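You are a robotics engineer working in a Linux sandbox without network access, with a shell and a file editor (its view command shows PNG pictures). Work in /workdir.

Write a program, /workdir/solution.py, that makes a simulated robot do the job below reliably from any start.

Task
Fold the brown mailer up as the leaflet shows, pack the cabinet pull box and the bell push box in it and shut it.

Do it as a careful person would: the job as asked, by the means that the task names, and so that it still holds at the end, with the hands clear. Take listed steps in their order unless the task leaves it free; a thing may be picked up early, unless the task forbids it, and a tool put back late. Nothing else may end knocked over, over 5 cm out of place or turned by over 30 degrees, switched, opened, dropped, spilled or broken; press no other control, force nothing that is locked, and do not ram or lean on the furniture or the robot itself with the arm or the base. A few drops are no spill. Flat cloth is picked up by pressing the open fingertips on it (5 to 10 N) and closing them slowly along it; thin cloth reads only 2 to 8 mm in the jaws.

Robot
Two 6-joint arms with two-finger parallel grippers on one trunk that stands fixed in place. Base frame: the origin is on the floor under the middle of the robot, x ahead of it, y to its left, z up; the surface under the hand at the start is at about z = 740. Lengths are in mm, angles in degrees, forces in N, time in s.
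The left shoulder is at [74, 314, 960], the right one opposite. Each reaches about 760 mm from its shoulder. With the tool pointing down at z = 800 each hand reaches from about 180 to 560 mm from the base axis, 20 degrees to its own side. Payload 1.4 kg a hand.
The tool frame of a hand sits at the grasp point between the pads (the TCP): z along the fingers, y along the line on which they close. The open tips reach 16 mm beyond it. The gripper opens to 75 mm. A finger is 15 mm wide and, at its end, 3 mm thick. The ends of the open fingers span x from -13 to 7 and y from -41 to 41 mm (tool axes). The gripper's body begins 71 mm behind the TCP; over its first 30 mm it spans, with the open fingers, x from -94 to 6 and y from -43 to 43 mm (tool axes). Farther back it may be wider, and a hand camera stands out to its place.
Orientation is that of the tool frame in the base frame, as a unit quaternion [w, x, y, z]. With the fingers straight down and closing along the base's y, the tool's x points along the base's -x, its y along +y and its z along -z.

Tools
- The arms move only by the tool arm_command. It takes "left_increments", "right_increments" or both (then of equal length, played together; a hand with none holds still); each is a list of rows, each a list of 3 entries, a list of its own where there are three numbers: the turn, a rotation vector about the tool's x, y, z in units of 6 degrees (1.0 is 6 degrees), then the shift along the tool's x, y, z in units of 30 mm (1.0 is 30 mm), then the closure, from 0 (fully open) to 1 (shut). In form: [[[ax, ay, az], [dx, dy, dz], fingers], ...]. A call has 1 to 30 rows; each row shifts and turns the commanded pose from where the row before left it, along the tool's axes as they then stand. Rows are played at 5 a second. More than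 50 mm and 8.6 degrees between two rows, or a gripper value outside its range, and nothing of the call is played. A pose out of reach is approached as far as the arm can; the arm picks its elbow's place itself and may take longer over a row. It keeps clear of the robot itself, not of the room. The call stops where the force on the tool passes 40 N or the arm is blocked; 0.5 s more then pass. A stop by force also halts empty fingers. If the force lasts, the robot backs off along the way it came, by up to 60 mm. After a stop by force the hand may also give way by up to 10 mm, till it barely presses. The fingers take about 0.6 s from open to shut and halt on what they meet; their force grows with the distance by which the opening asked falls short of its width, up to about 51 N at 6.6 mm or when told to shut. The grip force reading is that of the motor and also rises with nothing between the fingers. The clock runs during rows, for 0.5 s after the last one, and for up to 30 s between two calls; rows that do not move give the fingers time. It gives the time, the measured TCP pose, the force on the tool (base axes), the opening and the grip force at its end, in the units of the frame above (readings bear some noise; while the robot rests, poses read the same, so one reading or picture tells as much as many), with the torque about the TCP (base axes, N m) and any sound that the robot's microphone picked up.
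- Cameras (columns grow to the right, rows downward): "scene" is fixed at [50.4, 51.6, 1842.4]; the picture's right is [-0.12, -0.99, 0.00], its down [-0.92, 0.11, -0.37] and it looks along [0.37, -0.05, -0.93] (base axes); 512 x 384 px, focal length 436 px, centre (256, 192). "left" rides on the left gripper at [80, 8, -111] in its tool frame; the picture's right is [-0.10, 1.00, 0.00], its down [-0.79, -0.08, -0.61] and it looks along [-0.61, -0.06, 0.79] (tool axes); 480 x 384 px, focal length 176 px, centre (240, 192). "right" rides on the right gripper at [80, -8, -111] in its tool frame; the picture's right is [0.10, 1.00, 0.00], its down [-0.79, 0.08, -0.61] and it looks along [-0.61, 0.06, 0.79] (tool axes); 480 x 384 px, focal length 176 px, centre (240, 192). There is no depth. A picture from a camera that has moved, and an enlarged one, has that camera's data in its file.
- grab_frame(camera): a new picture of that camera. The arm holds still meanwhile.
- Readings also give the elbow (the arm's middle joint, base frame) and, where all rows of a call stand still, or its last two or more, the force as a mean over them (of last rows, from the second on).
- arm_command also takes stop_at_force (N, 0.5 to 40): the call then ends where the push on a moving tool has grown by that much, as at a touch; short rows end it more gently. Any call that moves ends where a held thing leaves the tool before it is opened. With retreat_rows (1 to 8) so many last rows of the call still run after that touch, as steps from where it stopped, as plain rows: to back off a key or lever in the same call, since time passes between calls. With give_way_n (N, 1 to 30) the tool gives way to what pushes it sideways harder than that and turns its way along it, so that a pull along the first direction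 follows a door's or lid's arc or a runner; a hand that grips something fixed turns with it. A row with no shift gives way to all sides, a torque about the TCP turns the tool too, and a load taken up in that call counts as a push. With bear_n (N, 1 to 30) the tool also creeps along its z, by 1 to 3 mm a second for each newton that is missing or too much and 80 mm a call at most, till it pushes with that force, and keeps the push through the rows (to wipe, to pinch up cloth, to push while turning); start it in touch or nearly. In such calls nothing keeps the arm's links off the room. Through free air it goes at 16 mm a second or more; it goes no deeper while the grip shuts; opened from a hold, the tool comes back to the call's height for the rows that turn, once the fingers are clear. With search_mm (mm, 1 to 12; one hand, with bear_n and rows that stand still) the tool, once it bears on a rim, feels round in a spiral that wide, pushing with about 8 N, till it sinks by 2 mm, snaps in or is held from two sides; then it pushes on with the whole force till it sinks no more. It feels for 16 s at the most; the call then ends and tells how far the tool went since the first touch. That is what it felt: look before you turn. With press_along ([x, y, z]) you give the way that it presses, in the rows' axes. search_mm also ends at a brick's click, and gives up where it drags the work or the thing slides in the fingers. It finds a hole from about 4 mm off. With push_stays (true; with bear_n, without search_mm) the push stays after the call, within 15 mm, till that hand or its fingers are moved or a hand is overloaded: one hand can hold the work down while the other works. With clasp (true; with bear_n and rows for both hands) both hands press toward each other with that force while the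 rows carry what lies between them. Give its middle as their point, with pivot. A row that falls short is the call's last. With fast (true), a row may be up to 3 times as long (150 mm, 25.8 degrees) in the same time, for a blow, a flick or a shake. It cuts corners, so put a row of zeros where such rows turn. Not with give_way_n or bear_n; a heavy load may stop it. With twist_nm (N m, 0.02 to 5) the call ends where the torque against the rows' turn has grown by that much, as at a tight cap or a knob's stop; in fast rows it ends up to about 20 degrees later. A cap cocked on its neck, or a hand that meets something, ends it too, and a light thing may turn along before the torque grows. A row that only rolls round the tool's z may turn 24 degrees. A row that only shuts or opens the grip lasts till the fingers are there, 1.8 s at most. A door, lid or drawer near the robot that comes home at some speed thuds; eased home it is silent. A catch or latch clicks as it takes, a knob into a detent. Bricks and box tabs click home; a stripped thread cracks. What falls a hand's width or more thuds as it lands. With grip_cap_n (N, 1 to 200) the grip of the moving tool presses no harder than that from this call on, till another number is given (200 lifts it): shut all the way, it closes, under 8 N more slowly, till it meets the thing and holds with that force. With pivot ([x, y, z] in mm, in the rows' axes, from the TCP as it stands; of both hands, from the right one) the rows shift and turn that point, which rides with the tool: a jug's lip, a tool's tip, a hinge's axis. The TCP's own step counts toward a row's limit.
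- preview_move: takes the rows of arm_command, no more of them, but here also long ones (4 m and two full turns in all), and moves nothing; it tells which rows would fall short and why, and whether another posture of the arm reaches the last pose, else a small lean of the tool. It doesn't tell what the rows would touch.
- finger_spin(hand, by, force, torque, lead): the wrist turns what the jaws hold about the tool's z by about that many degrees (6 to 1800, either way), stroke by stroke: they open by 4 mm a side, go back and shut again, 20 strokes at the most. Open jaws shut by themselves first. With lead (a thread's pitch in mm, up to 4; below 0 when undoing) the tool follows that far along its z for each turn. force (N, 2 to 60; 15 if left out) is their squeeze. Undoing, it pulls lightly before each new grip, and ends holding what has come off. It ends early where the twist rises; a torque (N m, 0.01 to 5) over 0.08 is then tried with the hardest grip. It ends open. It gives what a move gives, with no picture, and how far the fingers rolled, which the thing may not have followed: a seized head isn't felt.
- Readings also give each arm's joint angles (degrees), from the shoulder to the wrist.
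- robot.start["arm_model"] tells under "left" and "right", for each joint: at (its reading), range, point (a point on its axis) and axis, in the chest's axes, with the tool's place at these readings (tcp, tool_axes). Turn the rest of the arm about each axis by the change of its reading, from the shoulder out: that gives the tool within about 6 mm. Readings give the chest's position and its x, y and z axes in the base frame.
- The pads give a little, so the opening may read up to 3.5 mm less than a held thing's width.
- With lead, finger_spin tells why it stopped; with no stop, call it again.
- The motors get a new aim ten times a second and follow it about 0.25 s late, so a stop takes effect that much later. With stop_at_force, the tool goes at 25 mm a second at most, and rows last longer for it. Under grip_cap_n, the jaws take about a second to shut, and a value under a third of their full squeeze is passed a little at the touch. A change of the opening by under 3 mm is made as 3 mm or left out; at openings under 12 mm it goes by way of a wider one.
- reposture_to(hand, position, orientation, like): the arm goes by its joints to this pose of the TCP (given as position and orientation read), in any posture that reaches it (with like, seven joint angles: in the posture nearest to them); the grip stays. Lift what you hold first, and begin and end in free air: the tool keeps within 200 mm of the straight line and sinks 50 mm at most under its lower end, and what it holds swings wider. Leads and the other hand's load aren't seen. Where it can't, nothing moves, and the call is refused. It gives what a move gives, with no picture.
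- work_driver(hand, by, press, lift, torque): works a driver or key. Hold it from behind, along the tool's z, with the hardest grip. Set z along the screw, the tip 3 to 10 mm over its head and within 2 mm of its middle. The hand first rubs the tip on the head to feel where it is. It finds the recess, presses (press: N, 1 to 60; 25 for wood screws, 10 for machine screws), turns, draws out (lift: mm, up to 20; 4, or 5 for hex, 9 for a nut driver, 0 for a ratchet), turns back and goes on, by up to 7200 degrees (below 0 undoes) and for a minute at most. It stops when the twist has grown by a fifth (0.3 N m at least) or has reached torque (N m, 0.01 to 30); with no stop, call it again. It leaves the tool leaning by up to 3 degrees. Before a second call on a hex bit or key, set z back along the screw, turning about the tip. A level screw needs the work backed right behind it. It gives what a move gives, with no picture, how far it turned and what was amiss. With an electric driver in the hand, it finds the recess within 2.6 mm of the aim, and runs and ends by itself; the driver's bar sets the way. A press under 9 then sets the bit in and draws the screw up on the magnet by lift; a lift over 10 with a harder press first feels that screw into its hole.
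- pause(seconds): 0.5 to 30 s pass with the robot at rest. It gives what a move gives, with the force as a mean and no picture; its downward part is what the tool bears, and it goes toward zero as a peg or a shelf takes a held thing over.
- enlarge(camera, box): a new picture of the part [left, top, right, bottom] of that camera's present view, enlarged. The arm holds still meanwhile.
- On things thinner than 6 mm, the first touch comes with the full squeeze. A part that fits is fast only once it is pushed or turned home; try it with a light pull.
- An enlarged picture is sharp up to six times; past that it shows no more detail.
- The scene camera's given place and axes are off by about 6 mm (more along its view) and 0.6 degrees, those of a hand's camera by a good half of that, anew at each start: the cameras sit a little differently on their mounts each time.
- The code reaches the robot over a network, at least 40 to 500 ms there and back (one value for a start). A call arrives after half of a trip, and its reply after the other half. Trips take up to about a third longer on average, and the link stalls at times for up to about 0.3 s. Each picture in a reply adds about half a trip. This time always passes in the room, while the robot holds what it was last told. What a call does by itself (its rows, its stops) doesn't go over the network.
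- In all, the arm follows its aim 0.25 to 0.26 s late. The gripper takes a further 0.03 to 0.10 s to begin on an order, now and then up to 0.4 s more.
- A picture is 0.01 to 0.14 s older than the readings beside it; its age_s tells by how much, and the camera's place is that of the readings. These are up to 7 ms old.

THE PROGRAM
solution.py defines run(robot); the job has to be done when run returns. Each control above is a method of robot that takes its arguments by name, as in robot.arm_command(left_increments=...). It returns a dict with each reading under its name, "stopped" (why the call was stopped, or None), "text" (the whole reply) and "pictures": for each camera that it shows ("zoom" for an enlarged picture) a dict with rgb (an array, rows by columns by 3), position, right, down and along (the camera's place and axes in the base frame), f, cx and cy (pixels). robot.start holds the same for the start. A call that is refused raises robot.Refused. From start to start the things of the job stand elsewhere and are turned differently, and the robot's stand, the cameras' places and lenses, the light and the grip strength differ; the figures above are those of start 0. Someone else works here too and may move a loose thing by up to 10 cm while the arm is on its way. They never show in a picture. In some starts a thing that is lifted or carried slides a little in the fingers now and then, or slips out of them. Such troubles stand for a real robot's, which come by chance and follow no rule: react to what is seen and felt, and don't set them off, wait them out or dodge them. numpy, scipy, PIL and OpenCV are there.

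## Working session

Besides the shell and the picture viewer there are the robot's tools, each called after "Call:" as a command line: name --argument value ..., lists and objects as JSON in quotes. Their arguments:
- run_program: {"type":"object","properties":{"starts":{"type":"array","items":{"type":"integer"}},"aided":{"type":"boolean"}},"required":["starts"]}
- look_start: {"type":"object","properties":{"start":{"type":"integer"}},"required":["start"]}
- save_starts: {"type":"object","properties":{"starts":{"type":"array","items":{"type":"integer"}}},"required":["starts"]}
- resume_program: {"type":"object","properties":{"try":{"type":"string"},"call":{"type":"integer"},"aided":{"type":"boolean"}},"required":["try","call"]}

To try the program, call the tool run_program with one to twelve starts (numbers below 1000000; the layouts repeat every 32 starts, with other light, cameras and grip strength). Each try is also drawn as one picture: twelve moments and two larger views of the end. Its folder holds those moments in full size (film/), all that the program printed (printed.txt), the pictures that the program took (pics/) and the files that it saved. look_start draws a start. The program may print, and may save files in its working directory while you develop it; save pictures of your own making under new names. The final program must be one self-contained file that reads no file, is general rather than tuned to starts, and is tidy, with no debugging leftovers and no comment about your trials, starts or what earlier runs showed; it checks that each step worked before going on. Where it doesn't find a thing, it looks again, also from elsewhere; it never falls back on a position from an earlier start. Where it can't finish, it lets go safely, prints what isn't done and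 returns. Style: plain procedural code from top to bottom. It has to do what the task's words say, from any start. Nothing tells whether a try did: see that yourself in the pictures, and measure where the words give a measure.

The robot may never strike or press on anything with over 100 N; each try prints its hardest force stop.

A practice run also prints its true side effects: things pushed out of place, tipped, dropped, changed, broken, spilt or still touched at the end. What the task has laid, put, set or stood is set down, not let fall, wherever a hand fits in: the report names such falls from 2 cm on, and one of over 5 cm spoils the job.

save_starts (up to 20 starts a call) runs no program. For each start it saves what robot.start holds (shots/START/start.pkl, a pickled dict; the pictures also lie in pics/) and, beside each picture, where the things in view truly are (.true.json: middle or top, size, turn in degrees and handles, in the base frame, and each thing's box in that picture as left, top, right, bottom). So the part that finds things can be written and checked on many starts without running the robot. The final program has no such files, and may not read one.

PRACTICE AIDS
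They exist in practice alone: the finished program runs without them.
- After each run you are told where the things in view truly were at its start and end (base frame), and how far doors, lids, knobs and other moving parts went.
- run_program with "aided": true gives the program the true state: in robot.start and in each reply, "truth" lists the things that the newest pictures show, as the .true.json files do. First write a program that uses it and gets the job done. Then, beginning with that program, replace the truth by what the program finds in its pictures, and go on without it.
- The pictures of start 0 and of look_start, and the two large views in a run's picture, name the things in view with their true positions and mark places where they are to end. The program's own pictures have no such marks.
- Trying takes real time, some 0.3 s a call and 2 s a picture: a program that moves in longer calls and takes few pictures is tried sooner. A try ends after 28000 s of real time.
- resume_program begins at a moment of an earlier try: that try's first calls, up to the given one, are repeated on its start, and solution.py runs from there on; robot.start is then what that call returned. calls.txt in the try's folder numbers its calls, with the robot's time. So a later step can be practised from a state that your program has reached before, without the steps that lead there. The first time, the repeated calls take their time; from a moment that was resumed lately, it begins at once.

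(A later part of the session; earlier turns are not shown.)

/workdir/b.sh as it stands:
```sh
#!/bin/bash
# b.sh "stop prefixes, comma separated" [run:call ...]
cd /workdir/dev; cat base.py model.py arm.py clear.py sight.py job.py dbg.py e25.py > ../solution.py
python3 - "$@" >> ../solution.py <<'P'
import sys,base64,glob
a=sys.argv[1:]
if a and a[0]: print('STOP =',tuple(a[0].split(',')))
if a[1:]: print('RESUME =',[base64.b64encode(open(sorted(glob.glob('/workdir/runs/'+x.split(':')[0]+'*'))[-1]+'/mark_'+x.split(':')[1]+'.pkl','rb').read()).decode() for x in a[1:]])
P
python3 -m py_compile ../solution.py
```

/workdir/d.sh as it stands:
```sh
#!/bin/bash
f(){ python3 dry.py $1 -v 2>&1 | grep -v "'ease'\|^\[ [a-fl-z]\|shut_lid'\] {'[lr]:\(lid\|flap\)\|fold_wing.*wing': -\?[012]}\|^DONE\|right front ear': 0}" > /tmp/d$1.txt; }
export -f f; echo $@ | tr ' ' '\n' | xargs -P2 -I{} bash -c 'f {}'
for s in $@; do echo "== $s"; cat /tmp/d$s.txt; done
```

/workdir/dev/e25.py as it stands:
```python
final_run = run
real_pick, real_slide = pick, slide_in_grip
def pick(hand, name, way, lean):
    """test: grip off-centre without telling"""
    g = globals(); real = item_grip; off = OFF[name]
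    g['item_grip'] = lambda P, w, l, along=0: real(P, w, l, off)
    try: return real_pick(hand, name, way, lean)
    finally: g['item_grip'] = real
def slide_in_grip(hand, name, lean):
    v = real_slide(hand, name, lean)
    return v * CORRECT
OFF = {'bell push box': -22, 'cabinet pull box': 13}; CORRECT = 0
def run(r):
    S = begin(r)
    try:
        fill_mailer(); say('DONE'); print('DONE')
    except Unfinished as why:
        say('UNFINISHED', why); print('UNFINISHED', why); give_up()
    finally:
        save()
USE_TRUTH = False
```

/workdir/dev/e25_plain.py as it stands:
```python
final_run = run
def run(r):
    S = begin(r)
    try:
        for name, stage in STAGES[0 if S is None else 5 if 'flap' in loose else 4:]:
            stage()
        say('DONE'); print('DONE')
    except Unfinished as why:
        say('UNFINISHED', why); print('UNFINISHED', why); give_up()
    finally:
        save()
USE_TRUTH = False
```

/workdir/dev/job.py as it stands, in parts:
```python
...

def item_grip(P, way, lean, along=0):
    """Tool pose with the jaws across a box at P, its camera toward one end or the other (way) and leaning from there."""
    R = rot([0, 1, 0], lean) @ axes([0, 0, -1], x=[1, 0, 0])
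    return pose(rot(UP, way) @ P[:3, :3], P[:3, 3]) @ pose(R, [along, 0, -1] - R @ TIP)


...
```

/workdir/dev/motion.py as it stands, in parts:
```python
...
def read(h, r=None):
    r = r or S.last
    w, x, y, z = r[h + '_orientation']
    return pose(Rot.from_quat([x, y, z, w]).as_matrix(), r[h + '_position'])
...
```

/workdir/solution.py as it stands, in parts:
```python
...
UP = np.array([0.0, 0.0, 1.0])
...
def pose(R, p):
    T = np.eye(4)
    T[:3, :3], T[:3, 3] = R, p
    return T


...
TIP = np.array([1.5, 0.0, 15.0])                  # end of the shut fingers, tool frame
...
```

Call:
resume_program --try "061_start190" --call 582 --aided true

```text
start 190: the program ran to its end; ended at 1206 s after 138 calls; force stops 0; side effects: none; picture: runs/071_start190/film.png
truly, at the start (base frame, mm): brown mailer middle [391.0, 297.0, 741.0], turned -161.0 degrees; cabinet pull box middle [277.0, 515.0, 750.0], turned -12.0 degrees; brown mailer inside top [393.0, 293.0, 743.0], turned -161.0 degrees; bell push box middle [386.0, -259.0, 750.0], turned 37.0 degrees; brown mailer front wall middle [361.0, 387.0, 741.0], turned to 0.0 degrees (shut 90.0, open 0.0); brown mailer right front ear middle [245.0, 346.0, 741.0], turned to -0.0 degrees (shut 90.0, open 0.0); brown mailer right outer wall middle [267.0, 254.0, 741.0], turned to 0.0 degrees (shut 90.0, open 0.0); brown mailer right wall top middle [232.0, 242.0, 741.0], turned to 0.0 degrees (shut 90.0, open 0.0); brown mailer left front ear middle [477.0, 425.0, 741.0], turned to -0.0 degrees (shut 90.0, open 0.0); brown mailer right inner wall middle [197.0, 231.0, 741.0], turned to 0.0 degrees (shut 90.0, open 0.0); brown mailer right back ear middle [306.0, 169.0, 741.0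], turned to 0.0 degrees (shut 90.0, open 0.0); brown mailer back wall middle [422.0, 207.0, 741.0], turned to -0.0 degrees (shut 90.0, open 0.0); brown mailer left outer wall middle [516.0, 340.0, 741.0], turned to 0.0 degrees (shut 90.0, open 0.0); brown mailer left wall top middle [551.0, 352.0, 741.0], turned to 0.0 degrees (shut 90.0, open 0.0); brown mailer left back ear middle [538.0, 248.0, 741.0], turned to 0.0 degrees (shut 90.0, open 0.0); brown mailer left inner wall middle [585.0, 363.0, 741.0], turned to 0.0 degrees (shut 90.0, open 0.0)
truly, at the end (base frame, mm): brown mailer middle [423.0, -3.0, 741.0], turned -92.0 degrees; cabinet pull box middle [460.0, -12.0, 753.0], turned -92.0 degrees; brown mailer inside top [427.0, -3.0, 743.0], turned -92.0 degrees; bell push box middle [412.0, -19.0, 753.0], turned 89.0 degrees; brown mailer right lid wing middle [482.0, -117.0, 869.0], turned to 0.0 degrees (shut 90.0, open 0.0); brown mailer left lid wing middle [491.0, 107.0, 869.0], turned to -3.0 degrees (shut 90.0, open 0.0); brown mailer tuck flap middle [487.0, -5.0, 958.0], turned to 0.5 degrees (shut 90.0, open 0.0); brown mailer left wall top middle [427.0, 93.0, 809.0], turned to 83.8 degrees (shut 90.0, open 0.0); brown mailer right wall top middle [420.0, -98.0, 809.0], turned to 87.3 degrees (shut 90.0, open 0.0); brown mailer left front ear middle [392.0, 94.0, 774.0], turned to 89.7 degrees (shut 90.0, open 0.0); brown mailer lid middle [486.0, -5.0, 868.0], turned to -0.3 degrees (shut 90.0, open 0.0); brown mailer left outer wall middle [427.0, 96.0, 775.0], turned to 89.6 degrees (shut 90.0, open 0.0); brown mailer left inner wall middle [426.0, 89.0, 776.0], turned to 95.6 degrees (shut 90.0, open 0.0); brown mailer right outer wall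 middle [420.0, -101.0, 775.0], turned to 89.6 degrees (shut 90.0, open 0.0); brown mailer right inner wall middle [420.0, -94.0, 776.0], turned to 92.1 degrees (shut 90.0, open 0.0); brown mailer front wall middle [361.0, 0.0, 775.0], turned to 89.4 degrees (shut 90.0, open 0.0)
truly, parts that move: brown mailer front wall turns from 90 (shut) to 0 (open) degrees: 0 at the start, 0 to 89.4 on the way, 89.4 at the end; brown mailer right front ear turns from 90 (shut) to 0 (open) degrees: -0 at the start, -0 to 89.5 on the way, 89.5 at the end; brown mailer right outer wall turns from 90 (shut) to 0 (open) degrees: 0 at the start, 0 to 89.6 on the way, 89.6 at the end; brown mailer right wall top turns from 90 (shut) to 0 (open) degrees: 0 at the start, 0 to 87.3 on the way, 87.3 at the end; brown mailer left front ear turns from 90 (shut) to 0 (open) degrees: -0 at the start, -0 to 90 on the way, 89.7 at the end; brown mailer right inner wall turns from 90 (shut) to 0 (open) degrees: 0 at the start, 0 to 92.6 on the way, 92.1 at the end; brown mailer right back ear turns from 90 (shut) to 0 (open) degrees: 0 at the start, 0 to 0 on the way, 0 at the end; brown mailer back wall turns from 90 (shut) to 0 (open) degrees: -0 at the start, -0 to 89.4 on the way, 89.4 at the end
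DONE
```

```bash
cd /workdir && sed 's/\(bell\|cabi\) true.*in box/\1/' runs/071_start190/trace.txt | grep -v "\[-5[0-9][0-9]\.\|\[42[0-9]\. " | cut -c1-110
```

```text
[pack the two boxes @582 t=968 cpu=0]
    . load r tip=432,-63,9 err=1,0,1 F=-0,-0,5 g=49 426,1,741,-92,0 LW=-3
    . load r tip=10,-12,107 err=0,-1,2 F=-6,-6,-1 g=49 426,1,741,-92,0 LW=-3
   slid bell push box 23.0 0.77 0
    . down r tip=11,-1,18 err=1,-1,3 F=2,2,6 g=49 426,1,741,-92,0 LW=-3
    bell [35. -1. 12.] err [-2.  3.  0.] 1
look #4 0.80 432,2,-91 
[pack the two boxes @612 t=1022 cpu=2]
    . slid r tip=31,11,15 err=-1,5,3 F=3,-2,4 g=0 423,1,741,-92,0 LW=-3
    bell [ 34. -25.  12.] err [-4.  0.  0.] 2
look #8 0.79 428,3,-92 
[pack the two boxes @631 t=1052 cpu=2]
   item cabinet pull box [376. 540. 750.] 0.6 1
    bell [ 34. -21.  12.] err [-4.  0.  0.] 2
    bell [ 34. -21.  12.] err [-4.  0.  0.] 2
    . load l tip=-533,-82,6 err=-0,-2,-1 F=0,0,3 g=44 421,1,741,-92,0 
    . load l tip=0,4,105 err=-1,-1,-4 F=-6,7,-2 g=44 421,1,741,-92,0 LW=-3
   slid cabinet pull box -14.5 0.8 0
    . down l tip=3,32,26 err=1,-0,7 F=0,0,5 g=44 421,1,742,-92,0 
    cabi [17. 35. 12.] err [2. 5. 0.] 1
    bell [ 35. -26.  12.] err [-2.  2.  0.] 1
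look #14 0.82 430,1,-92 
[pack the two boxes @661 t=1109 cpu=4]
    . pinch l tip=-94,-19,52 err=1,-1,-0 F=-2,3,1 g=9 423,-2,742,-92,0 LW=-3
    . slid r tip=-12,30,25 err=-12,-2,4 F=-5,-7,10 g=0 423,-2,741,-92,0 LW=-3
    cabi [ 6. 36. 12.] err [3. 3. 0.] 0
    bell [ 36. -28.  12.] err [-2.  2.  0.] 0
look #18 0.79 430,-1,-92 
[pack the two boxes @690 t=1157 cpu=5]
    . pinch l tip=-96,-18,52 err=-1,-0,-0 F=1,0,-0 g=9 423,-2,742,-92,0 LW=-3
    . slid r tip=3,-2,25 err=-7,3,4 F=-6,-4,5 g=0 423,-2,741,-92,0 LW=-3
    cabi [ 6. 36. 12.] err [3. 5. 0.] 1
    bell [ 15. -11.  12.] err [-2.  3.  0.] 1
look #22 0.79 430,-1,-92 
DONE
```

```bash
cd /workdir && cp dev/e25.py dev/e26_packtest.py && cp dev/e25_plain.py dev/e25.py && python3 - <<'P'
p='dev/job.py'; t=open(p).read()
def sub(a,b):
    global t
    assert t.count(a)==1,(t.count(a),a); t=t.replace(a,b)
sub("def item_grip(P, way, lean, along=0):","def item_grip(P, way, lean):")
sub("pose(R, [along, 0, -1] - R @ TIP)","pose(R, -UP - R @ TIP)")
open(p,'w').write(t)
P
./b.sh "" && ./d.sh 8 23 9 29 2>&1 | grep -v "tuck_lid\|way .* 0.0 \|park\|drag \|places" | cut -c1-170; python3 final.py && (python3 -m pyflakes solution.py 2>&1 | head); grep -n "dbg\|show(\|mark(\|truth" solution.py; wc -l solution.py; awk 'length>135' solution.py | wc -l; cp solution.py dev/final_072.py; diff dev/final_068.py solution.py | grep -c "^[<>]"
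```

```text
== 8
[ get a hold on the lid 211
98   !! raise the back wall ['raise_back', 'make_walls'] arms,plate,jl,jr [499.  -1.   1.  19.] [  -7.  -19.  174.   -1.   49. -108.] 
   way left 30.000000000000004 30.676223595381533
98   !! shut the lid ['fold_flap', 'ready_lid', 'shut_lid'] arms,plate,jl,jr [152. 101.  28.   2.]  [ 13.  37. 142. -86.  26. -89.]
98   !! shut the lid ['fold_flap', 'ready_lid', 'shut_lid'] arms,plate,jl,jr [152. 101.  28.   2.]  [ 13.  37. 142. -86.  26. -89.]
dry ok, t= 1233.5 calls 531
== 23
[ get a hold on the lid 236
   !! route right -2 106 22
98   !! raise the back wall ['raise_back', 'make_walls'] arms,plate,jl,jr [494.   3.   3.  19.]  
   way right 14.99999999999999 30.257242134773215
dry ok, t= 1236.7 calls 537
== 9
[ get a hold on the lid 238
   !! route right -7 106 19
dry ok, t= 1203.3 calls 529
== 29
[ get a hold on the lid 240
   !! route right -7 106 19
dry ok, t= 1205.1 calls 529
python3.13: No module named pyflakes
2070 solution.py
0
125
```

Call:
run_program --starts '[258,261,262,264,265,266,273,279,280,285,286,287]'

```text
start 258: the program ran to its end; ended at 1436 s after 785 calls; force stops 0; side effects: none; picture: runs/072_start258/film.png
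truly, at the start (base frame, mm): brown mailer middle [279.0, 56.0, 741.0], turned -102.0 degrees; cabinet pull box middle [412.0, 451.0, 750.0], turned -149.0 degrees; brown mailer inside top [282.0, 55.0, 743.0], turned -102.0 degrees; bell push box middle [397.0, -181.0, 750.0], turned -169.0 degrees; brown mailer right outer wall middle [251.0, -73.0, 741.0], turned to 0.0 degrees (shut 90.0, open 0.0); brown mailer right wall top middle [243.0, -109.0, 741.0], turned to 0.0 degrees (shut 90.0, open 0.0); brown mailer right back ear middle [344.0, -84.0, 741.0], turned to 0.0 degrees (shut 90.0, open 0.0); brown mailer right front ear middle [161.0, -44.0, 741.0], turned to -0.0 degrees (shut 90.0, open 0.0); brown mailer right inner wall middle [235.0, -145.0, 741.0], turned to 0.0 degrees (shut 90.0, open 0.0); brown mailer back wall middle [372.0, 36.0, 741.0], turned to -0.0 degrees (shut 90.0, open 0.0); brown mailer front wall middle [186.0, 76.0, 741.0], turned to 0.0 degrees (shut 90.0, open 0.0); brown mailer right lid wing middle [440.0, -94.0, 741.0], turned to 0.0 degrees (shut 90.0, open 0.0); brown mailer lid middle [463.0, 16.0, 741.0], turned to -0.0 degrees (shut 90.0, open 0.0); brown mailer left outer wall middle [307.0, 185.0, 741.0], turned to 0.0 degrees (shut 90.0, open 0.0); brown mailer left back ear middle [396.0, 156.0, 741.0], turned to 0.0 degrees (shut 90.0, open 0.0); brown mailer left front ear middle [213.0, 195.0, 741.0], turned to -0.0 degrees (shut 90.0, open 0.0)
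truly, at the end (base frame, mm): brown mailer middle [428.0, -18.0, 741.0], turned -87.0 degrees; cabinet pull box middle [464.0, -18.0, 753.0], turned 92.0 degrees; brown mailer inside top [432.0, -17.0, 743.0], turned -87.0 degrees; bell push box middle [416.0, -25.0, 753.0], turned -88.0 degrees; brown mailer left wall top middle [424.0, 78.0, 809.0], turned to 80.9 degrees (shut 90.0, open 0.0); brown mailer right wall top middle [433.0, -113.0, 809.0], turned to 86.1 degrees (shut 90.0, open 0.0); brown mailer left front ear middle [390.0, 76.0, 774.0], turned to 89.6 degrees (shut 90.0, open 0.0); brown mailer right front ear middle [398.0, -114.0, 774.0], turned to 89.5 degrees (shut 90.0, open 0.0); brown mailer left lid wing middle [425.0, 68.0, 781.0], turned to 92.8 degrees (shut 90.0, open 0.0); brown mailer left inner wall middle [424.0, 74.0, 777.0], turned to 98.4 degrees (shut 90.0, open 0.0); brown mailer left outer wall middle [424.0, 81.0, 775.0], turned to 89.7 degrees (shut 90.0, open 0.0); brown mailer right lid wing middle [433.0, -101.0, 781.0], turned to 97.2 degrees (shut 90.0, open 0.0); brown mailer right outer wall middle [433.0, -116.0, 775.0], turned to 89.6 degrees (shut 90.0, open 0.0); brown mailer right inner wall middle [432.0, -109.0, 776.0], turned to 93.3 degrees (shut 90.0, open 0.0); brown mailer lid middle [429.0, -18.0, 806.0], turned to 91.2 degrees (shut 90.0, open 0.0); brown mailer front wall middle [367.0, -20.0, 775.0], turned to 89.3 degrees (shut 90.0, open 0.0)
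truly, parts that move: brown mailer right outer wall turns from 90 (shut) to 0 (open) degrees: 0 at the start, 0 to 90.5 on the way, 89.6 at the end; brown mailer right wall top turns from 90 (shut) to 0 (open) degrees: 0 at the start, 0 to 98.4 on the way, 86.1 at the end; brown mailer right back ear turns from 90 (shut) to 0 (open) degrees: 0 at the start, -1.3 to 172 on the way, 89.6 at the end; brown mailer right front ear turns from 90 (shut) to 0 (open) degrees: -0 at the start, -77.4 to 172 on the way, 89.5 at the end; brown mailer right inner wall turns from 90 (shut) to 0 (open) degrees: 0 at the start, 0 to 109.5 on the way, 93.3 at the end; brown mailer back wall turns from 90 (shut) to 0 (open) degrees: -0 at the start, -0 to 139.8 on the way, 91 at the end; brown mailer front wall turns from 90 (shut) to 0 (open) degrees: 0 at the start, 0 to 160.9 on the way, 89.3 at the end; brown mailer right lid wing turns from 90 (shut) to 0 (open) degrees: 0 at the start, -0.8 to 171.2 on the way, 97.2 at the end
Trying again to pack the two boxes: the bell push box has been moved
Done: the mailer is folded up and shut, with both boxes in it.

start 261: the program ran to its end; ended at 1576 s after 828 calls; force stops 0; side effects: none; picture: runs/072_start261/film.png
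truly, at the start (base frame, mm): brown mailer middle [477.0, 99.0, 741.0], turned 164.0 degrees; cabinet pull box middle [671.0, 368.0, 750.0], turned 0.0 degrees; brown mailer inside top [476.0, 95.0, 743.0], turned 164.0 degrees; bell push box middle [343.0, -254.0, 750.0], turned 126.0 degrees; brown mailer right lid wing middle [317.0, -52.0, 741.0], turned to 0.0 degrees (shut 90.0, open 0.0); brown mailer right back ear middle [334.0, 43.0, 741.0], turned to 0.0 degrees (shut 90.0, open 0.0); brown mailer lid middle [425.0, -82.0, 741.0], turned to -0.0 degrees (shut 90.0, open 0.0); brown mailer tuck flap middle [400.0, -168.0, 741.0], turned to -0.0 degrees (shut 90.0, open 0.0); brown mailer back wall middle [451.0, 8.0, 741.0], turned to -0.0 degrees (shut 90.0, open 0.0); brown mailer right wall top middle [315.0, 146.0, 741.0], turned to 0.0 degrees (shut 90.0, open 0.0); brown mailer right outer wall middle [350.0, 136.0, 741.0], turned to 0.0 degrees (shut 90.0, open 0.0); brown mailer right inner wall middle [280.0, 156.0, 741.0], turned to 0.0 degrees (shut 90.0, open 0.0); brown mailer left lid wing middle [533.0, -113.0, 741.0], turned to 0.0 degrees (shut 90.0, open 0.0); brown mailer right front ear middle [385.0, 223.0, 741.0], turned to -0.0 degrees (shut 90.0, open 0.0); brown mailer left back ear middle [569.0, -25.0, 741.0], turned to 0.0 degrees (shut 90.0, open 0.0); brown mailer front wall middle [503.0, 190.0, 741.0], turned to 0.0 degrees (shut 90.0, open 0.0)
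truly, at the end (base frame, mm): brown mailer middle [426.0, -18.0, 741.0], turned -88.0 degrees; cabinet pull box middle [462.0, -16.0, 753.0], turned -88.0 degrees; brown mailer inside top [430.0, -18.0, 743.0], turned -88.0 degrees; bell push box middle [414.0, -23.0, 753.0], turned -88.0 degrees; brown mailer left wall top middle [422.0, 77.0, 809.0], turned to 86.8 degrees (shut 90.0, open 0.0); brown mailer right wall top middle [430.0, -113.0, 809.0], turned to 85.9 degrees (shut 90.0, open 0.0); brown mailer left front ear middle [388.0, 75.0, 774.0], turned to 89.6 degrees (shut 90.0, open 0.0); brown mailer right front ear middle [396.0, -115.0, 774.0], turned to 89.6 degrees (shut 90.0, open 0.0); brown mailer left lid wing middle [424.0, 65.0, 781.0], turned to 99.4 degrees (shut 90.0, open 0.0); brown mailer left outer wall middle [422.0, 80.0, 775.0], turned to 89.6 degrees (shut 90.0, open 0.0); brown mailer left inner wall middle [422.0, 73.0, 776.0], turned to 92.5 degrees (shut 90.0, open 0.0); brown mailer right lid wing middle [431.0, -102.0, 781.0], turned to 96.0 degrees (shut 90.0, open 0.0); brown mailer right outer wall middle [430.0, -117.0, 775.0], turned to 89.6 degrees (shut 90.0, open 0.0); brown mailer right inner wall middle [430.0, -109.0, 776.0], turned to 93.5 degrees (shut 90.0, open 0.0); brown mailer lid middle [427.0, -18.0, 806.0], turned to 91.5 degrees (shut 90.0, open 0.0); brown mailer front wall middle [364.0, -21.0, 775.0], turned to 89.4 degrees (shut 90.0, open 0.0)
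truly, parts that move: brown mailer right lid wing turns from 90 (shut) to 0 (open) degrees: 0 at the start, 0 to 168.8 on the way, 96 at the end; brown mailer right back ear turns from 90 (shut) to 0 (open) degrees: 0 at the start, -1.2 to 169.6 on the way, 89.6 at the end; brown mailer lid turns from 90 (shut) to 0 (open) degrees: -0 at the start, -1.5 to 91.5 on the way, 91.5 at the end; brown mailer tuck flap turns from 90 (shut) to 0 (open) degrees: -0 at the start, -0 to 114.9 on the way, 88.1 at the end; brown mailer back wall turns from 90 (shut) to 0 (open) degrees: -0 at the start, -0 to 139.9 on the way, 90.7 at the end; brown mailer right wall top turns from 90 (shut) to 0 (open) degrees: 0 at the start, 0 to 98.2 on the way, 85.9 at the end; brown mailer right outer wall turns from 90 (shut) to 0 (open) degrees: 0 at the start, 0 to 90.6 on the way, 89.6 at the end; brown mailer right inner wall turns from 90 (shut) to 0 (open) degrees: 0 at the start, 0 to 110.4 on the way, 93.5 at the end
Done: the mailer is folded up and shut, with both boxes in it.

start 262: the program ran to its end; ended at 1482 s after 884 calls; force stops 0; side effects: none; picture: runs/072_start262/film.png
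truly, at the start (base frame, mm): brown mailer middle [477.0, 23.0, 741.0], turned 144.0 degrees; cabinet pull box middle [504.0, 332.0, 750.0], turned -94.0 degrees; brown mailer inside top [475.0, 20.0, 743.0], turned 144.0 degrees; bell push box middle [514.0, -380.0, 750.0], turned 79.0 degrees; brown mailer lid middle [367.0, -129.0, 741.0], turned to -0.0 degrees (shut 90.0, open 0.0); brown mailer tuck flap middle [314.0, -202.0, 741.0], turned to -0.0 degrees (shut 90.0, open 0.0); brown mailer right lid wing middle [276.0, -64.0, 741.0], turned to 0.0 degrees (shut 90.0, open 0.0); brown mailer back wall middle [421.0, -54.0, 741.0], turned to -0.0 degrees (shut 90.0, open 0.0); brown mailer right back ear middle [323.0, 19.0, 741.0], turned to 0.0 degrees (shut 90.0, open 0.0); brown mailer left lid wing middle [457.0, -195.0, 741.0], turned to 0.0 degrees (shut 90.0, open 0.0); brown mailer left back ear middle [522.0, -124.0, 741.0], turned to 0.0 degrees (shut 90.0, open 0.0); brown mailer right outer wall middle [370.0, 101.0, 741.0], turned to 0.0 degrees (shut 90.0, open 0.0); brown mailer right wall top middle [340.0, 122.0, 741.0], turned to 0.0 degrees (shut 90.0, open 0.0); brown mailer right inner wall middle [311.0, 144.0, 741.0], turned to 0.0 degrees (shut 90.0, open 0.0); brown mailer left outer wall middle [584.0, -54.0, 741.0], turned to 0.0 degrees (shut 90.0, open 0.0); brown mailer left wall top middle [614.0, -75.0, 741.0], turned to 0.0 degrees (shut 90.0, open 0.0)
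truly, at the end (base frame, mm): brown mailer middle [426.0, -29.0, 741.0], turned -79.0 degrees; brown mailer left wall top middle [408.0, 65.0, 809.0], turned to 87.3 degrees (shut 90.0, open 0.0); brown mailer right wall top middle [444.0, -122.0, 809.0], turned to 83.1 degrees (shut 90.0, open 0.0); brown mailer left lid wing middle [410.0, 57.0, 781.0], turned to 90.6 degrees (shut 90.0, open 0.0); brown mailer left outer wall middle [407.0, 68.0, 775.0], turned to 89.6 degrees (shut 90.0, open 0.0); brown mailer left inner wall middle [408.0, 61.0, 776.0], turned to 92.1 degrees (shut 90.0, open 0.0); brown mailer right front ear middle [410.0, -129.0, 774.0], turned to 89.6 degrees (shut 90.0, open 0.0); brown mailer right lid wing middle [443.0, -112.0, 781.0], turned to 94.6 degrees (shut 90.0, open 0.0); brown mailer lid middle [426.0, -29.0, 806.0], turned to 91.5 degrees (shut 90.0, open 0.0); brown mailer right inner wall middle [443.0, -118.0, 776.0], turned to 96.2 degrees (shut 90.0, open 0.0); brown mailer right outer wall middle [444.0, -125.0, 775.0], turned to 89.6 degrees (shut 90.0, open 0.0); brown mailer front wall middle [365.0, -40.0, 775.0], turned to 89.4 degrees (shut 90.0, open 0.0); brown mailer tuck flap middle [368.0, -40.0, 774.0], turned to 88.1 degrees (shut 90.0, open 0.0); brown mailer back wall middle [486.0, -17.0, 775.0], turned to 90.7 degrees (shut 90.0, open 0.0)
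truly, parts that move: brown mailer lid turns from 90 (shut) to 0 (open) degrees: -0 at the start, -2.2 to 91.5 on the way, 91.5 at the end; brown mailer tuck flap turns from 90 (shut) to 0 (open) degrees: -0 at the start, -0 to 127.2 on the way, 88.1 at the end; brown mailer right lid wing turns from 90 (shut) to 0 (open) degrees: 0 at the start, -0.6 to 169.4 on the way, 94.6 at the end; brown mailer back wall turns from 90 (shut) to 0 (open) degrees: -0 at the start, -0 to 139.9 on the way, 90.7 at the end; brown mailer right back ear turns from 90 (shut) to 0 (open) degrees: 0 at the start, -1.1 to 171.8 on the way, 89.6 at the end; brown mailer left lid wing turns from 90 (shut) to 0 (open) degrees: 0 at the start, -33 to 172 on the way, 90.6 at the end; brown mailer left back ear turns from 90 (shut) to 0 (open) degrees: 0 at the start, -7.9 to 163 on the way, 89.6 at the end; brown mailer right outer wall turns from 90 (shut) to 0 (open) degrees: 0 at the start, 0 to 90.6 on the way, 89.6 at the end
Done: the mailer is folded up and shut, with both boxes in it.

start 264: the program ran to its end; ended at 1567 s after 838 calls; force stops 0; side effects: none; picture: runs/072_start264/film.png
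truly, at the start (base frame, mm): brown mailer middle [364.0, 196.0, 741.0], turned -88.0 degrees; cabinet pull box middle [446.0, 479.0, 750.0], turned -66.0 degrees; brown mailer inside top [368.0, 196.0, 743.0], turned -88.0 degrees; bell push box middle [307.0, -234.0, 750.0], turned -23.0 degrees; brown mailer left inner wall middle [357.0, 401.0, 741.0], turned to 0.0 degrees (shut 90.0, open 0.0); leaflet middle [609.0, -249.0, 873.0], turned -106.0 degrees; brown mailer left wall top middle [358.0, 365.0, 741.0], turned to 0.0 degrees (shut 90.0, open 0.0); brown mailer left front ear middle [266.0, 315.0, 741.0], turned to -0.0 degrees (shut 90.0, open 0.0); brown mailer left outer wall middle [360.0, 328.0, 741.0], turned to 0.0 degrees (shut 90.0, open 0.0); brown mailer right inner wall middle [372.0, -9.0, 741.0], turned to 0.0 degrees (shut 90.0, open 0.0); brown mailer left back ear middle [454.0, 322.0, 741.0], turned to 0.0 degrees (shut 90.0, open 0.0); brown mailer right wall top middle [371.0, 27.0, 741.0], turned to 0.0 degrees (shut 90.0, open 0.0)
truly, at the end (base frame, mm): brown mailer middle [405.0, -28.0, 741.0], turned -92.0 degrees; cabinet pull box middle [442.0, -30.0, 753.0], turned 88.0 degrees; brown mailer inside top [409.0, -28.0, 743.0], turned -92.0 degrees; bell push box middle [394.0, -34.0, 753.0], turned 88.0 degrees; brown mailer right wall top middle [402.0, -123.0, 809.0], turned to 89.8 degrees (shut 90.0, open 0.0); brown mailer left wall top middle [408.0, 67.0, 809.0], turned to 81.5 degrees (shut 90.0, open 0.0); brown mailer right front ear middle [368.0, -122.0, 774.0], turned to 89.5 degrees (shut 90.0, open 0.0); brown mailer left front ear middle [374.0, 68.0, 774.0], turned to 89.6 degrees (shut 90.0, open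 0.0); brown mailer right lid wing middle [403.0, -114.0, 781.0], turned to 93.4 degrees (shut 90.0, open 0.0); brown mailer left lid wing middle [409.0, 57.0, 781.0], turned to 93.7 degrees (shut 90.0, open 0.0); brown mailer right outer wall middle [402.0, -127.0, 775.0], turned to 89.6 degrees (shut 90.0, open 0.0); brown mailer right inner wall middle [402.0, -120.0, 776.0], turned to 89.6 degrees (shut 90.0, open 0.0); brown mailer left outer wall middle [408.0, 70.0, 775.0], turned to 89.6 degrees (shut 90.0, open 0.0); brown mailer left inner wall middle [408.0, 63.0, 777.0], turned to 97.8 degrees (shut 90.0, open 0.0); brown mailer lid middle [406.0, -28.0, 806.0], turned to 91.1 degrees (shut 90.0, open 0.0); brown mailer front wall middle [343.0, -26.0, 775.0], turned to 89.3 degrees (shut 90.0, open 0.0)
truly, parts that move: brown mailer left inner wall turns from 90 (shut) to 0 (open) degrees: 0 at the start, -0.1 to 106.5 on the way, 97.8 at the end; brown mailer left wall top turns from 90 (shut) to 0 (open) degrees: 0 at the start, -0.2 to 99 on the way, 81.5 at the end; brown mailer left front ear turns from 90 (shut) to 0 (open) degrees: -0 at the start, -77.5 to 172 on the way, 89.6 at the end; brown mailer left outer wall turns from 90 (shut) to 0 (open) degrees: 0 at the start, 0 to 90.4 on the way, 89.6 at the end; brown mailer right inner wall turns from 90 (shut) to 0 (open) degrees: 0 at the start, 0 to 108.4 on the way, 89.6 at the end; brown mailer left back ear turns from 90 (shut) to 0 (open) degrees: 0 at the start, -6.7 to 172 on the way, 89.6 at the end; brown mailer right wall top turns from 90 (shut) to 0 (open) degrees: 0 at the start, 0 to 99.1 on the way, 89.8 at the end; brown mailer front wall turns from 90 (shut) to 0 (open) degrees: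 0 at the start, 0 to 160.9 on the way, 89.3 at the end
Done: the mailer is folded up and shut, with both boxes in it.

start 265: the program ran to its end; ended at 1578 s after 875 calls; force stops 0; side effects: none; picture: runs/072_start265/film.png
truly, at the start (base frame, mm): brown mailer middle [371.0, 84.0, 741.0], turned 179.0 degrees; cabinet pull box middle [496.0, 420.0, 750.0], turned 106.0 degrees; brown mailer inside top [371.0, 80.0, 743.0], turned 179.0 degrees; bell push box middle [451.0, -295.0, 750.0], turned 76.0 degrees; brown mailer tuck flap middle [366.0, -194.0, 741.0], turned to -0.0 degrees (shut 90.0, open 0.0); brown mailer right lid wing middle [256.0, -102.0, 741.0], turned to 0.0 degrees (shut 90.0, open 0.0); brown mailer lid middle [368.0, -104.0, 741.0], turned to -0.0 degrees (shut 90.0, open 0.0); brown mailer right front ear middle [251.0, 180.0, 741.0], turned to -0.0 degrees (shut 90.0, open 0.0); brown mailer left lid wing middle [480.0, -107.0, 741.0], turned to 0.0 degrees (shut 90.0, open 0.0); brown mailer front wall middle [373.0, 179.0, 741.0], turned to 0.0 degrees (shut 90.0, open 0.0)
truly, at the end (base frame, mm): brown mailer middle [435.0, -39.0, 741.0], turned -82.0 degrees; brown mailer left wall top middle [423.0, 55.0, 809.0], turned to 85.4 degrees (shut 90.0, open 0.0); brown mailer right wall top middle [448.0, -134.0, 809.0], turned to 80.9 degrees (shut 90.0, open 0.0); brown mailer left lid wing middle [425.0, 47.0, 781.0], turned to 89.8 degrees (shut 90.0, open 0.0); brown mailer left outer wall middle [422.0, 58.0, 775.0], turned to 89.6 degrees (shut 90.0, open 0.0); brown mailer right front ear middle [414.0, -138.0, 774.0], turned to 89.6 degrees (shut 90.0, open 0.0); brown mailer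 left inner wall middle [423.0, 51.0, 776.0], turned to 94.0 degrees (shut 90.0, open 0.0); brown mailer right lid wing middle [447.0, -123.0, 781.0], turned to 94.8 degrees (shut 90.0, open 0.0); brown mailer right inner wall middle [447.0, -130.0, 777.0], turned to 98.4 degrees (shut 90.0, open 0.0); brown mailer right outer wall middle [448.0, -137.0, 775.0], turned to 89.7 degrees (shut 90.0, open 0.0); brown mailer lid middle [436.0, -39.0, 806.0], turned to 91.3 degrees (shut 90.0, open 0.0); brown mailer front wall middle [374.0, -48.0, 775.0], turned to 89.4 degrees (shut 90.0, open 0.0); brown mailer tuck flap middle [377.0, -47.0, 774.0], turned to 88.3 degrees (shut 90.0, open 0.0); brown mailer back wall middle [496.0, -31.0, 775.0], turned to 90.9 degrees (shut 90.0, open 0.0); leaflet middle [717.0, -278.0, 873.0], turned -92.0 degrees
truly, parts that move: brown mailer tuck flap turns from 90 (shut) to 0 (open) degrees: -0 at the start, -0 to 129.3 on the way, 88.3 at the end; brown mailer right lid wing turns from 90 (shut) to 0 (open) degrees: 0 at the start, 0 to 168.1 on the way, 94.8 at the end; brown mailer lid turns from 90 (shut) to 0 (open) degrees: -0 at the start, -4.2 to 91.3 on the way, 91.3 at the end; brown mailer right front ear turns from 90 (shut) to 0 (open) degrees: -0 at the start, -78.4 to 172 on the way, 89.6 at the end; brown mailer left lid wing turns from 90 (shut) to 0 (open) degrees: 0 at the start, -33.3 to 172 on the way, 89.8 at the end; brown mailer front wall turns from 90 (shut) to 0 (open) degrees: 0 at the start, 0 to 161.2 on the way, 89.4 at the end; brown mailer right outer wall turns from 90 (shut) to 0 (open) degrees: -0 at the start, -0 to 90.6 on the way, 89.7 at the end; brown mailer right wall top turns from 90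 (shut) to 0 (open) degrees: 0 at the start, 0 to 98.2 on the way, 80.9 at the end
Done: the mailer is folded up and shut, with both boxes in it.

start 266: the program ran to its end; ended at 1513 s after 846 calls; force stops 0; side effects: none; picture: runs/072_start266/film.png
truly, at the start (base frame, mm): brown mailer middle [368.0, -38.0, 741.0], turned 137.0 degrees; cabinet pull box middle [583.0, 377.0, 750.0], turned -25.0 degrees; brown mailer inside top [365.0, -41.0, 743.0], turned 137.0 degrees; bell push box middle [424.0, -368.0, 750.0], turned -161.0 degrees; brown mailer back wall middle [302.0, -107.0, 741.0], turned to -0.0 degrees (shut 90.0, open 0.0); brown mailer lid middle [239.0, -175.0, 741.0], turned to -0.0 degrees (shut 90.0, open 0.0); brown mailer left back ear middle [393.0, -190.0, 741.0], turned to 0.0 degrees (shut 90.0, open 0.0); brown mailer left lid wing middle [320.0, -252.0, 741.0], turned to 0.0 degrees (shut 90.0, open 0.0); brown mailer right back ear middle [214.0, -22.0, 741.0], turned to 0.0 degrees (shut 90.0, open 0.0); brown mailer left outer wall middle [464.0, -128.0, 741.0], turned to 0.0 degrees (shut 90.0, open 0.0); brown mailer right lid wing middle [157.0, -99.0, 741.0], turned to 0.0 degrees (shut 90.0, open 0.0); brown mailer right outer wall middle [272.0, 53.0, 741.0], turned to 0.0 degrees (shut 90.0, open 0.0); brown mailer left wall top middle [491.0, -154.0, 741.0], turned to 0.0 degrees (shut 90.0, open 0.0); brown mailer tuck flap middle [177.0, -240.0, 741.0], turned to -0.0 degrees (shut 90.0, open 0.0); brown mailer front wall middle [433.0, 31.0, 741.0], turned to 0.0 degrees (shut 90.0, open 0.0); brown mailer right wall top middle [245.0, 78.0, 741.0], turned to 0.0 degrees (shut 90.0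, open 0.0)
truly, at the end (base frame, mm): brown mailer middle [424.0, -5.0, 741.0], turned -87.0 degrees; cabinet pull box middle [461.0, -7.0, 753.0], turned -87.0 degrees; brown mailer inside top [428.0, -5.0, 743.0], turned -87.0 degrees; bell push box middle [413.0, -12.0, 753.0], turned -86.0 degrees; brown mailer left wall top middle [419.0, 90.0, 809.0], turned to 80.3 degrees (shut 90.0, open 0.0); brown mailer right wall top middle [429.0, -100.0, 809.0], turned to 87.1 degrees (shut 90.0, open 0.0); brown mailer left front ear middle [384.0, 88.0, 774.0], turned to 89.6 degrees (shut 90.0, open 0.0); brown mailer right front ear middle [395.0, -102.0, 774.0], turned to 89.5 degrees (shut 90.0, open 0.0); brown mailer left lid wing middle [420.0, 82.0, 781.0], turned to 91.4 degrees (shut 90.0, open 0.0); brown mailer right lid wing middle [429.0, -90.0, 781.0], turned to 94.5 degrees (shut 90.0, open 0.0); brown mailer left inner wall middle [419.0, 87.0, 777.0], turned to 99.0 degrees (shut 90.0, open 0.0); brown mailer left outer wall middle [419.0, 94.0, 775.0], turned to 89.7 degrees (shut 90.0, open 0.0); brown mailer right outer wall middle [429.0, -103.0, 775.0], turned to 89.6 degrees (shut 90.0, open 0.0); brown mailer right inner wall middle [429.0, -96.0, 776.0], turned to 92.3 degrees (shut 90.0, open 0.0); brown mailer lid middle [424.0, -5.0, 806.0], turned to 91.3 degrees (shut 90.0, open 0.0); brown mailer front wall middle [362.0, -8.0, 775.0], turned to 89.4 degrees (shut 90.0, open 0.0)
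truly, parts that move: brown mailer back wall turns from 90 (shut) to 0 (open) degrees: -0 at the start, -0 to 138.8 on the way, 90.9 at the end; brown mailer lid turns from 90 (shut) to 0 (open) degrees: -0 at the start, -1.1 to 91.3 on the way, 91.3 at the end; brown mailer left back ear turns from 90 (shut) to 0 (open) degrees: 0 at the start, -6.2 to 166.4 on the way, 89.6 at the end; brown mailer left lid wing turns from 90 (shut) to 0 (open) degrees: 0 at the start, -33 to 172 on the way, 91.4 at the end; brown mailer right back ear turns from 90 (shut) to 0 (open) degrees: 0 at the start, -1.2 to 168 on the way, 89.6 at the end; brown mailer left outer wall turns from 90 (shut) to 0 (open) degrees: 0 at the start, 0 to 90.4 on the way, 89.7 at the end; brown mailer right lid wing turns from 90 (shut) to 0 (open) degrees: 0 at the start, 0 to 168.3 on the way, 94.5 at the end; brown mailer right outer wall turns from 90 (shut) to 0 (open) degrees: 0 at the start, 0 to 90.6 on the way, 89.6 at the end
Done: the mailer is folded up and shut, with both boxes in it.

start 273: the program ran to its end; ended at 1462 s after 847 calls; force stops 1, the hardest at 40 N; side effects: none; picture: runs/072_start273/film.png
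truly, at the start (base frame, mm): brown mailer middle [384.0, -94.0, 741.0], turned 102.0 degrees; cabinet pull box middle [329.0, 207.0, 750.0], turned 31.0 degrees; brown mailer inside top [381.0, -95.0, 743.0], turned 102.0 degrees; bell push box middle [370.0, -428.0, 750.0], turned -163.0 degrees; brown mailer right back ear middle [268.0, 7.0, 741.0], turned to 0.0 degrees (shut 90.0, open 0.0); brown mailer right wall top middle [351.0, 72.0, 741.0], turned to 0.0 degrees (shut 90.0, open 0.0); brown mailer right outer wall middle [358.0, 35.0, 741.0], turned to 0.0 degrees (shut 90.0, open 0.0); brown mailer right inner wall middle [343.0, 107.0, 741.0], turned to 0.0 degrees (shut 90.0, open 0.0); brown mailer right lid wing middle [177.0, -22.0, 741.0], turned to 0.0 degrees (shut 90.0, open 0.0); brown mailer left back ear middle [317.0, -233.0, 741.0], turned to 0.0 degrees (shut 90.0, open 0.0); brown mailer back wall middle [291.0, -113.0, 741.0], turned to -0.0 degrees (shut 90.0, open 0.0); brown mailer left lid wing middle [222.0, -242.0, 741.0], turned to 0.0 degrees (shut 90.0, open 0.0); brown mailer right front ear middle [452.0, 45.0, 741.0], turned to -0.0 degrees (shut 90.0, open 0.0); brown mailer lid middle [200.0, -132.0, 741.0], turned to -0.0 degrees (shut 90.0, open 0.0); brown mailer left outer wall middle [411.0, -223.0, 741.0], turned to 0.0 degrees (shut 90.0, open 0.0); brown mailer left wall top middle [418.0, -259.0, 741.0], turned to 0.0 degrees (shut 90.0, open 0.0)
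truly, at the end (base frame, mm): brown mailer middle [438.0, -11.0, 741.0], turned -84.0 degrees; cabinet pull box middle [475.0, -13.0, 753.0], turned -84.0 degrees; brown mailer inside top [442.0, -11.0, 743.0], turned -84.0 degrees; bell push box middle [427.0, -18.0, 753.0], turned -84.0 degrees; brown mailer left wall top middle [428.0, 84.0, 809.0], turned to 80.1 degrees (shut 90.0, open 0.0); brown mailer right wall top middle [448.0, -106.0, 809.0], turned to 90.0 degrees (shut 90.0, open 0.0); brown mailer left front ear middle [394.0, 80.0, 774.0], turned to 89.6 degrees (shut 90.0, open 0.0); brown mailer right front ear middle [414.0, -109.0, 774.0], turned to 89.5 degrees (shut 90.0, open 0.0); brown mailer left lid wing middle [430.0, 75.0, 781.0], turned to 92.5 degrees (shut 90.0, open 0.0); brown mailer left outer wall middle [428.0, 87.0, 775.0], turned to 89.7 degrees (shut 90.0, open 0.0); brown mailer left inner wall middle [429.0, 80.0, 777.0], turned to 99.2 degrees (shut 90.0, open 0.0); brown mailer right lid wing middle [448.0, -95.0, 781.0], turned to 94.7 degrees (shut 90.0, open 0.0); brown mailer right outer wall middle [448.0, -109.0, 775.0], turned to 89.6 degrees (shut 90.0, open 0.0); brown mailer right inner wall middle [447.0, -102.0, 776.0], turned to 89.4 degrees (shut 90.0, open 0.0); brown mailer lid middle [438.0, -11.0, 806.0], turned to 91.4 degrees (shut 90.0, open 0.0); brown mailer front wall middle [376.0, -17.0, 775.0], turned to 89.4 degrees (shut 90.0, open 0.0)
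truly, parts that move: brown mailer right back ear turns from 90 (shut) to 0 (open) degrees: 0 at the start, -1.1 to 165 on the way, 89.6 at the end; brown mailer right wall top turns from 90 (shut) to 0 (open) degrees: 0 at the start, -0.3 to 98.3 on the way, 90 at the end; brown mailer right outer wall turns from 90 (shut) to 0 (open) degrees: 0 at the start, 0 to 90.5 on the way, 89.6 at the end; brown mailer right inner wall turns from 90 (shut) to 0 (open) degrees: 0 at the start, -0.2 to 106 on the way, 89.4 at the end; brown mailer right lid wing turns from 90 (shut) to 0 (open) degrees: 0 at the start, -4.5 to 169.6 on the way, 94.7 at the end; brown mailer left back ear turns from 90 (shut) to 0 (open) degrees: 0 at the start, -7.1 to 162 on the way, 89.6 at the end; brown mailer back wall turns from 90 (shut) to 0 (open) degrees: -0 at the start, -0 to 139.5 on the way, 90.8 at the end; brown mailer left lid wing turns from 90 (shut) to 0 (open) degrees: 0 at the start, -32.5 to 172 on the way, 92.5 at the end
Trying again to raise the front wall: stopped in row 16 (left hand): the force on the tool passed its limit at 40 N (the readings are from after the stop); the commanded pose is now the measured one
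Done: the mailer is folded up and shut, with both boxes in it.

start 279: the program ran to its end; ended at 1481 s after 826 calls; force stops 0; side effects: none; picture: runs/072_start279/film.png
truly, at the start (base frame, mm): brown mailer middle [361.0, 188.0, 741.0], turned -101.0 degrees; cabinet pull box middle [562.0, 427.0, 750.0], turned -75.0 degrees; brown mailer inside top [365.0, 187.0, 743.0], turned -101.0 degrees; bell push box middle [397.0, -279.0, 750.0], turned -157.0 degrees; brown mailer left front ear middle [292.0, 326.0, 741.0], turned to -0.0 degrees (shut 90.0, open 0.0); brown mailer left inner wall middle [400.0, 389.0, 741.0], turned to 0.0 degrees (shut 90.0, open 0.0); brown mailer left wall top middle [393.0, 354.0, 741.0], turned to 0.0 degrees (shut 90.0, open 0.0); brown mailer left outer wall middle [386.0, 317.0, 741.0], turned to 0.0 degrees (shut 90.0, open 0.0); leaflet middle [656.0, -279.0, 873.0], turned -96.0 degrees; brown mailer front wall middle [268.0, 206.0, 741.0], turned to 0.0 degrees (shut 90.0, open 0.0); brown mailer left back ear middle [476.0, 290.0, 741.0], turned to 0.0 degrees (shut 90.0, open 0.0); brown mailer right inner wall middle [322.0, -14.0, 741.0], turned to 0.0 degrees (shut 90.0, open 0.0)
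truly, at the end (base frame, mm): brown mailer middle [444.0, -16.0, 741.0], turned -90.0 degrees; cabinet pull box middle [478.0, -17.0, 753.0], turned 91.0 degrees; brown mailer inside top [448.0, -16.0, 743.0], turned -90.0 degrees; bell push box middle [431.0, -21.0, 753.0], turned -89.0 degrees; brown mailer left wall top middle [444.0, 79.0, 809.0], turned to 87.1 degrees (shut 90.0, open 0.0); brown mailer right wall top middle [443.0, -111.0, 809.0], turned to 81.6 degrees (shut 90.0, open 0.0); brown mailer left front ear middle [410.0, 79.0, 774.0], turned to 89.5 degrees (shut 90.0, open 0.0); brown mailer left lid wing middle [444.0, 71.0, 781.0], turned to 90.0 degrees (shut 90.0, open 0.0); brown mailer right front ear middle [409.0, -111.0, 774.0], turned to 89.6 degrees (shut 90.0, open 0.0); brown mailer left outer wall middle [444.0, 83.0, 775.0], turned to 89.6 degrees (shut 90.0, open 0.0); brown mailer left inner wall middle [444.0, 76.0, 776.0], turned to 92.3 degrees (shut 90.0, open 0.0); brown mailer right lid wing middle [444.0, -100.0, 781.0], turned to 96.5 degrees (shut 90.0, open 0.0); brown mailer right inner wall middle [443.0, -107.0, 777.0], turned to 97.8 degrees (shut 90.0, open 0.0); brown mailer lid middle [444.0, -16.0, 806.0], turned to 91.1 degrees (shut 90.0, open 0.0); brown mailer right outer wall middle [443.0, -114.0, 775.0], turned to 89.6 degrees (shut 90.0, open 0.0); brown mailer front wall middle [382.0, -16.0, 775.0], turned to 89.3 degrees (shut 90.0, open 0.0)
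truly, parts that move: brown mailer left front ear turns from 90 (shut) to 0 (open) degrees: -0 at the start, -77.7 to 172 on the way, 89.5 at the end; brown mailer left inner wall turns from 90 (shut) to 0 (open) degrees: 0 at the start, 0 to 107.6 on the way, 92.3 at the end; brown mailer left wall top turns from 90 (shut) to 0 (open) degrees: 0 at the start, 0 to 98.3 on the way, 87.1 at the end; brown mailer left outer wall turns from 90 (shut) to 0 (open) degrees: 0 at the start, 0 to 90.4 on the way, 89.6 at the end; brown mailer front wall turns from 90 (shut) to 0 (open) degrees: 0 at the start, 0 to 161 on the way, 89.3 at the end; brown mailer left back ear turns from 90 (shut) to 0 (open) degrees: 0 at the start, -6.9 to 163.6 on the way, 89.6 at the end; brown mailer right inner wall turns from 90 (shut) to 0 (open) degrees: 0 at the start, 0 to 107.5 on the way, 97.8 at the end; brown mailer back wall turns from 90 (shut) to 0 (open) degrees: -0 at the start, -0 to 139.4 on the way, 91.1 at the end
Done: the mailer is folded up and shut, with both boxes in it.

start 280: the program ran to its end; ended at 1433 s after 822 calls; force stops 0; side effects: none; picture: runs/072_start280/film.png
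truly, at the start (base frame, mm): brown mailer middle [335.0, -30.0, 741.0], turned -83.0 degrees; cabinet pull box middle [525.0, 218.0, 750.0], turned -19.0 degrees; brown mailer inside top [339.0, -29.0, 743.0], turned -83.0 degrees; bell push box middle [513.0, -238.0, 750.0], turned 66.0 degrees; brown mailer right outer wall middle [352.0, -161.0, 741.0], turned to 0.0 degrees (shut 90.0, open 0.0); brown mailer right wall top middle [356.0, -197.0, 741.0], turned to 0.0 degrees (shut 90.0, open 0.0); brown mailer right inner wall middle [361.0, -233.0, 741.0], turned to 0.0 degrees (shut 90.0, open 0.0); brown mailer right back ear middle [443.0, -140.0, 741.0], turned to 0.0 degrees (shut 90.0, open 0.0); brown mailer right front ear middle [258.0, -163.0, 741.0], turned to -0.0 degrees (shut 90.0, open 0.0); brown mailer back wall middle [430.0, -18.0, 741.0], turned to -0.0 degrees (shut 90.0, open 0.0); brown mailer front wall middle [241.0, -41.0, 741.0], turned to 0.0 degrees (shut 90.0, open 0.0); brown mailer right lid wing middle [537.0, -118.0, 741.0], turned to 0.0 degrees (shut 90.0, open 0.0); brown mailer lid middle [522.0, -6.0, 741.0], turned to -0.0 degrees (shut 90.0, open 0.0); brown mailer left outer wall middle [319.0, 101.0, 741.0], turned to 0.0 degrees (shut 90.0, open 0.0); brown mailer left back ear middle [413.0, 103.0, 741.0], turned to 0.0 degrees (shut 90.0, open 0.0); brown mailer left front ear middle [227.0, 80.0, 741.0], turned to -0.0 degrees (shut 90.0, open 0.0)
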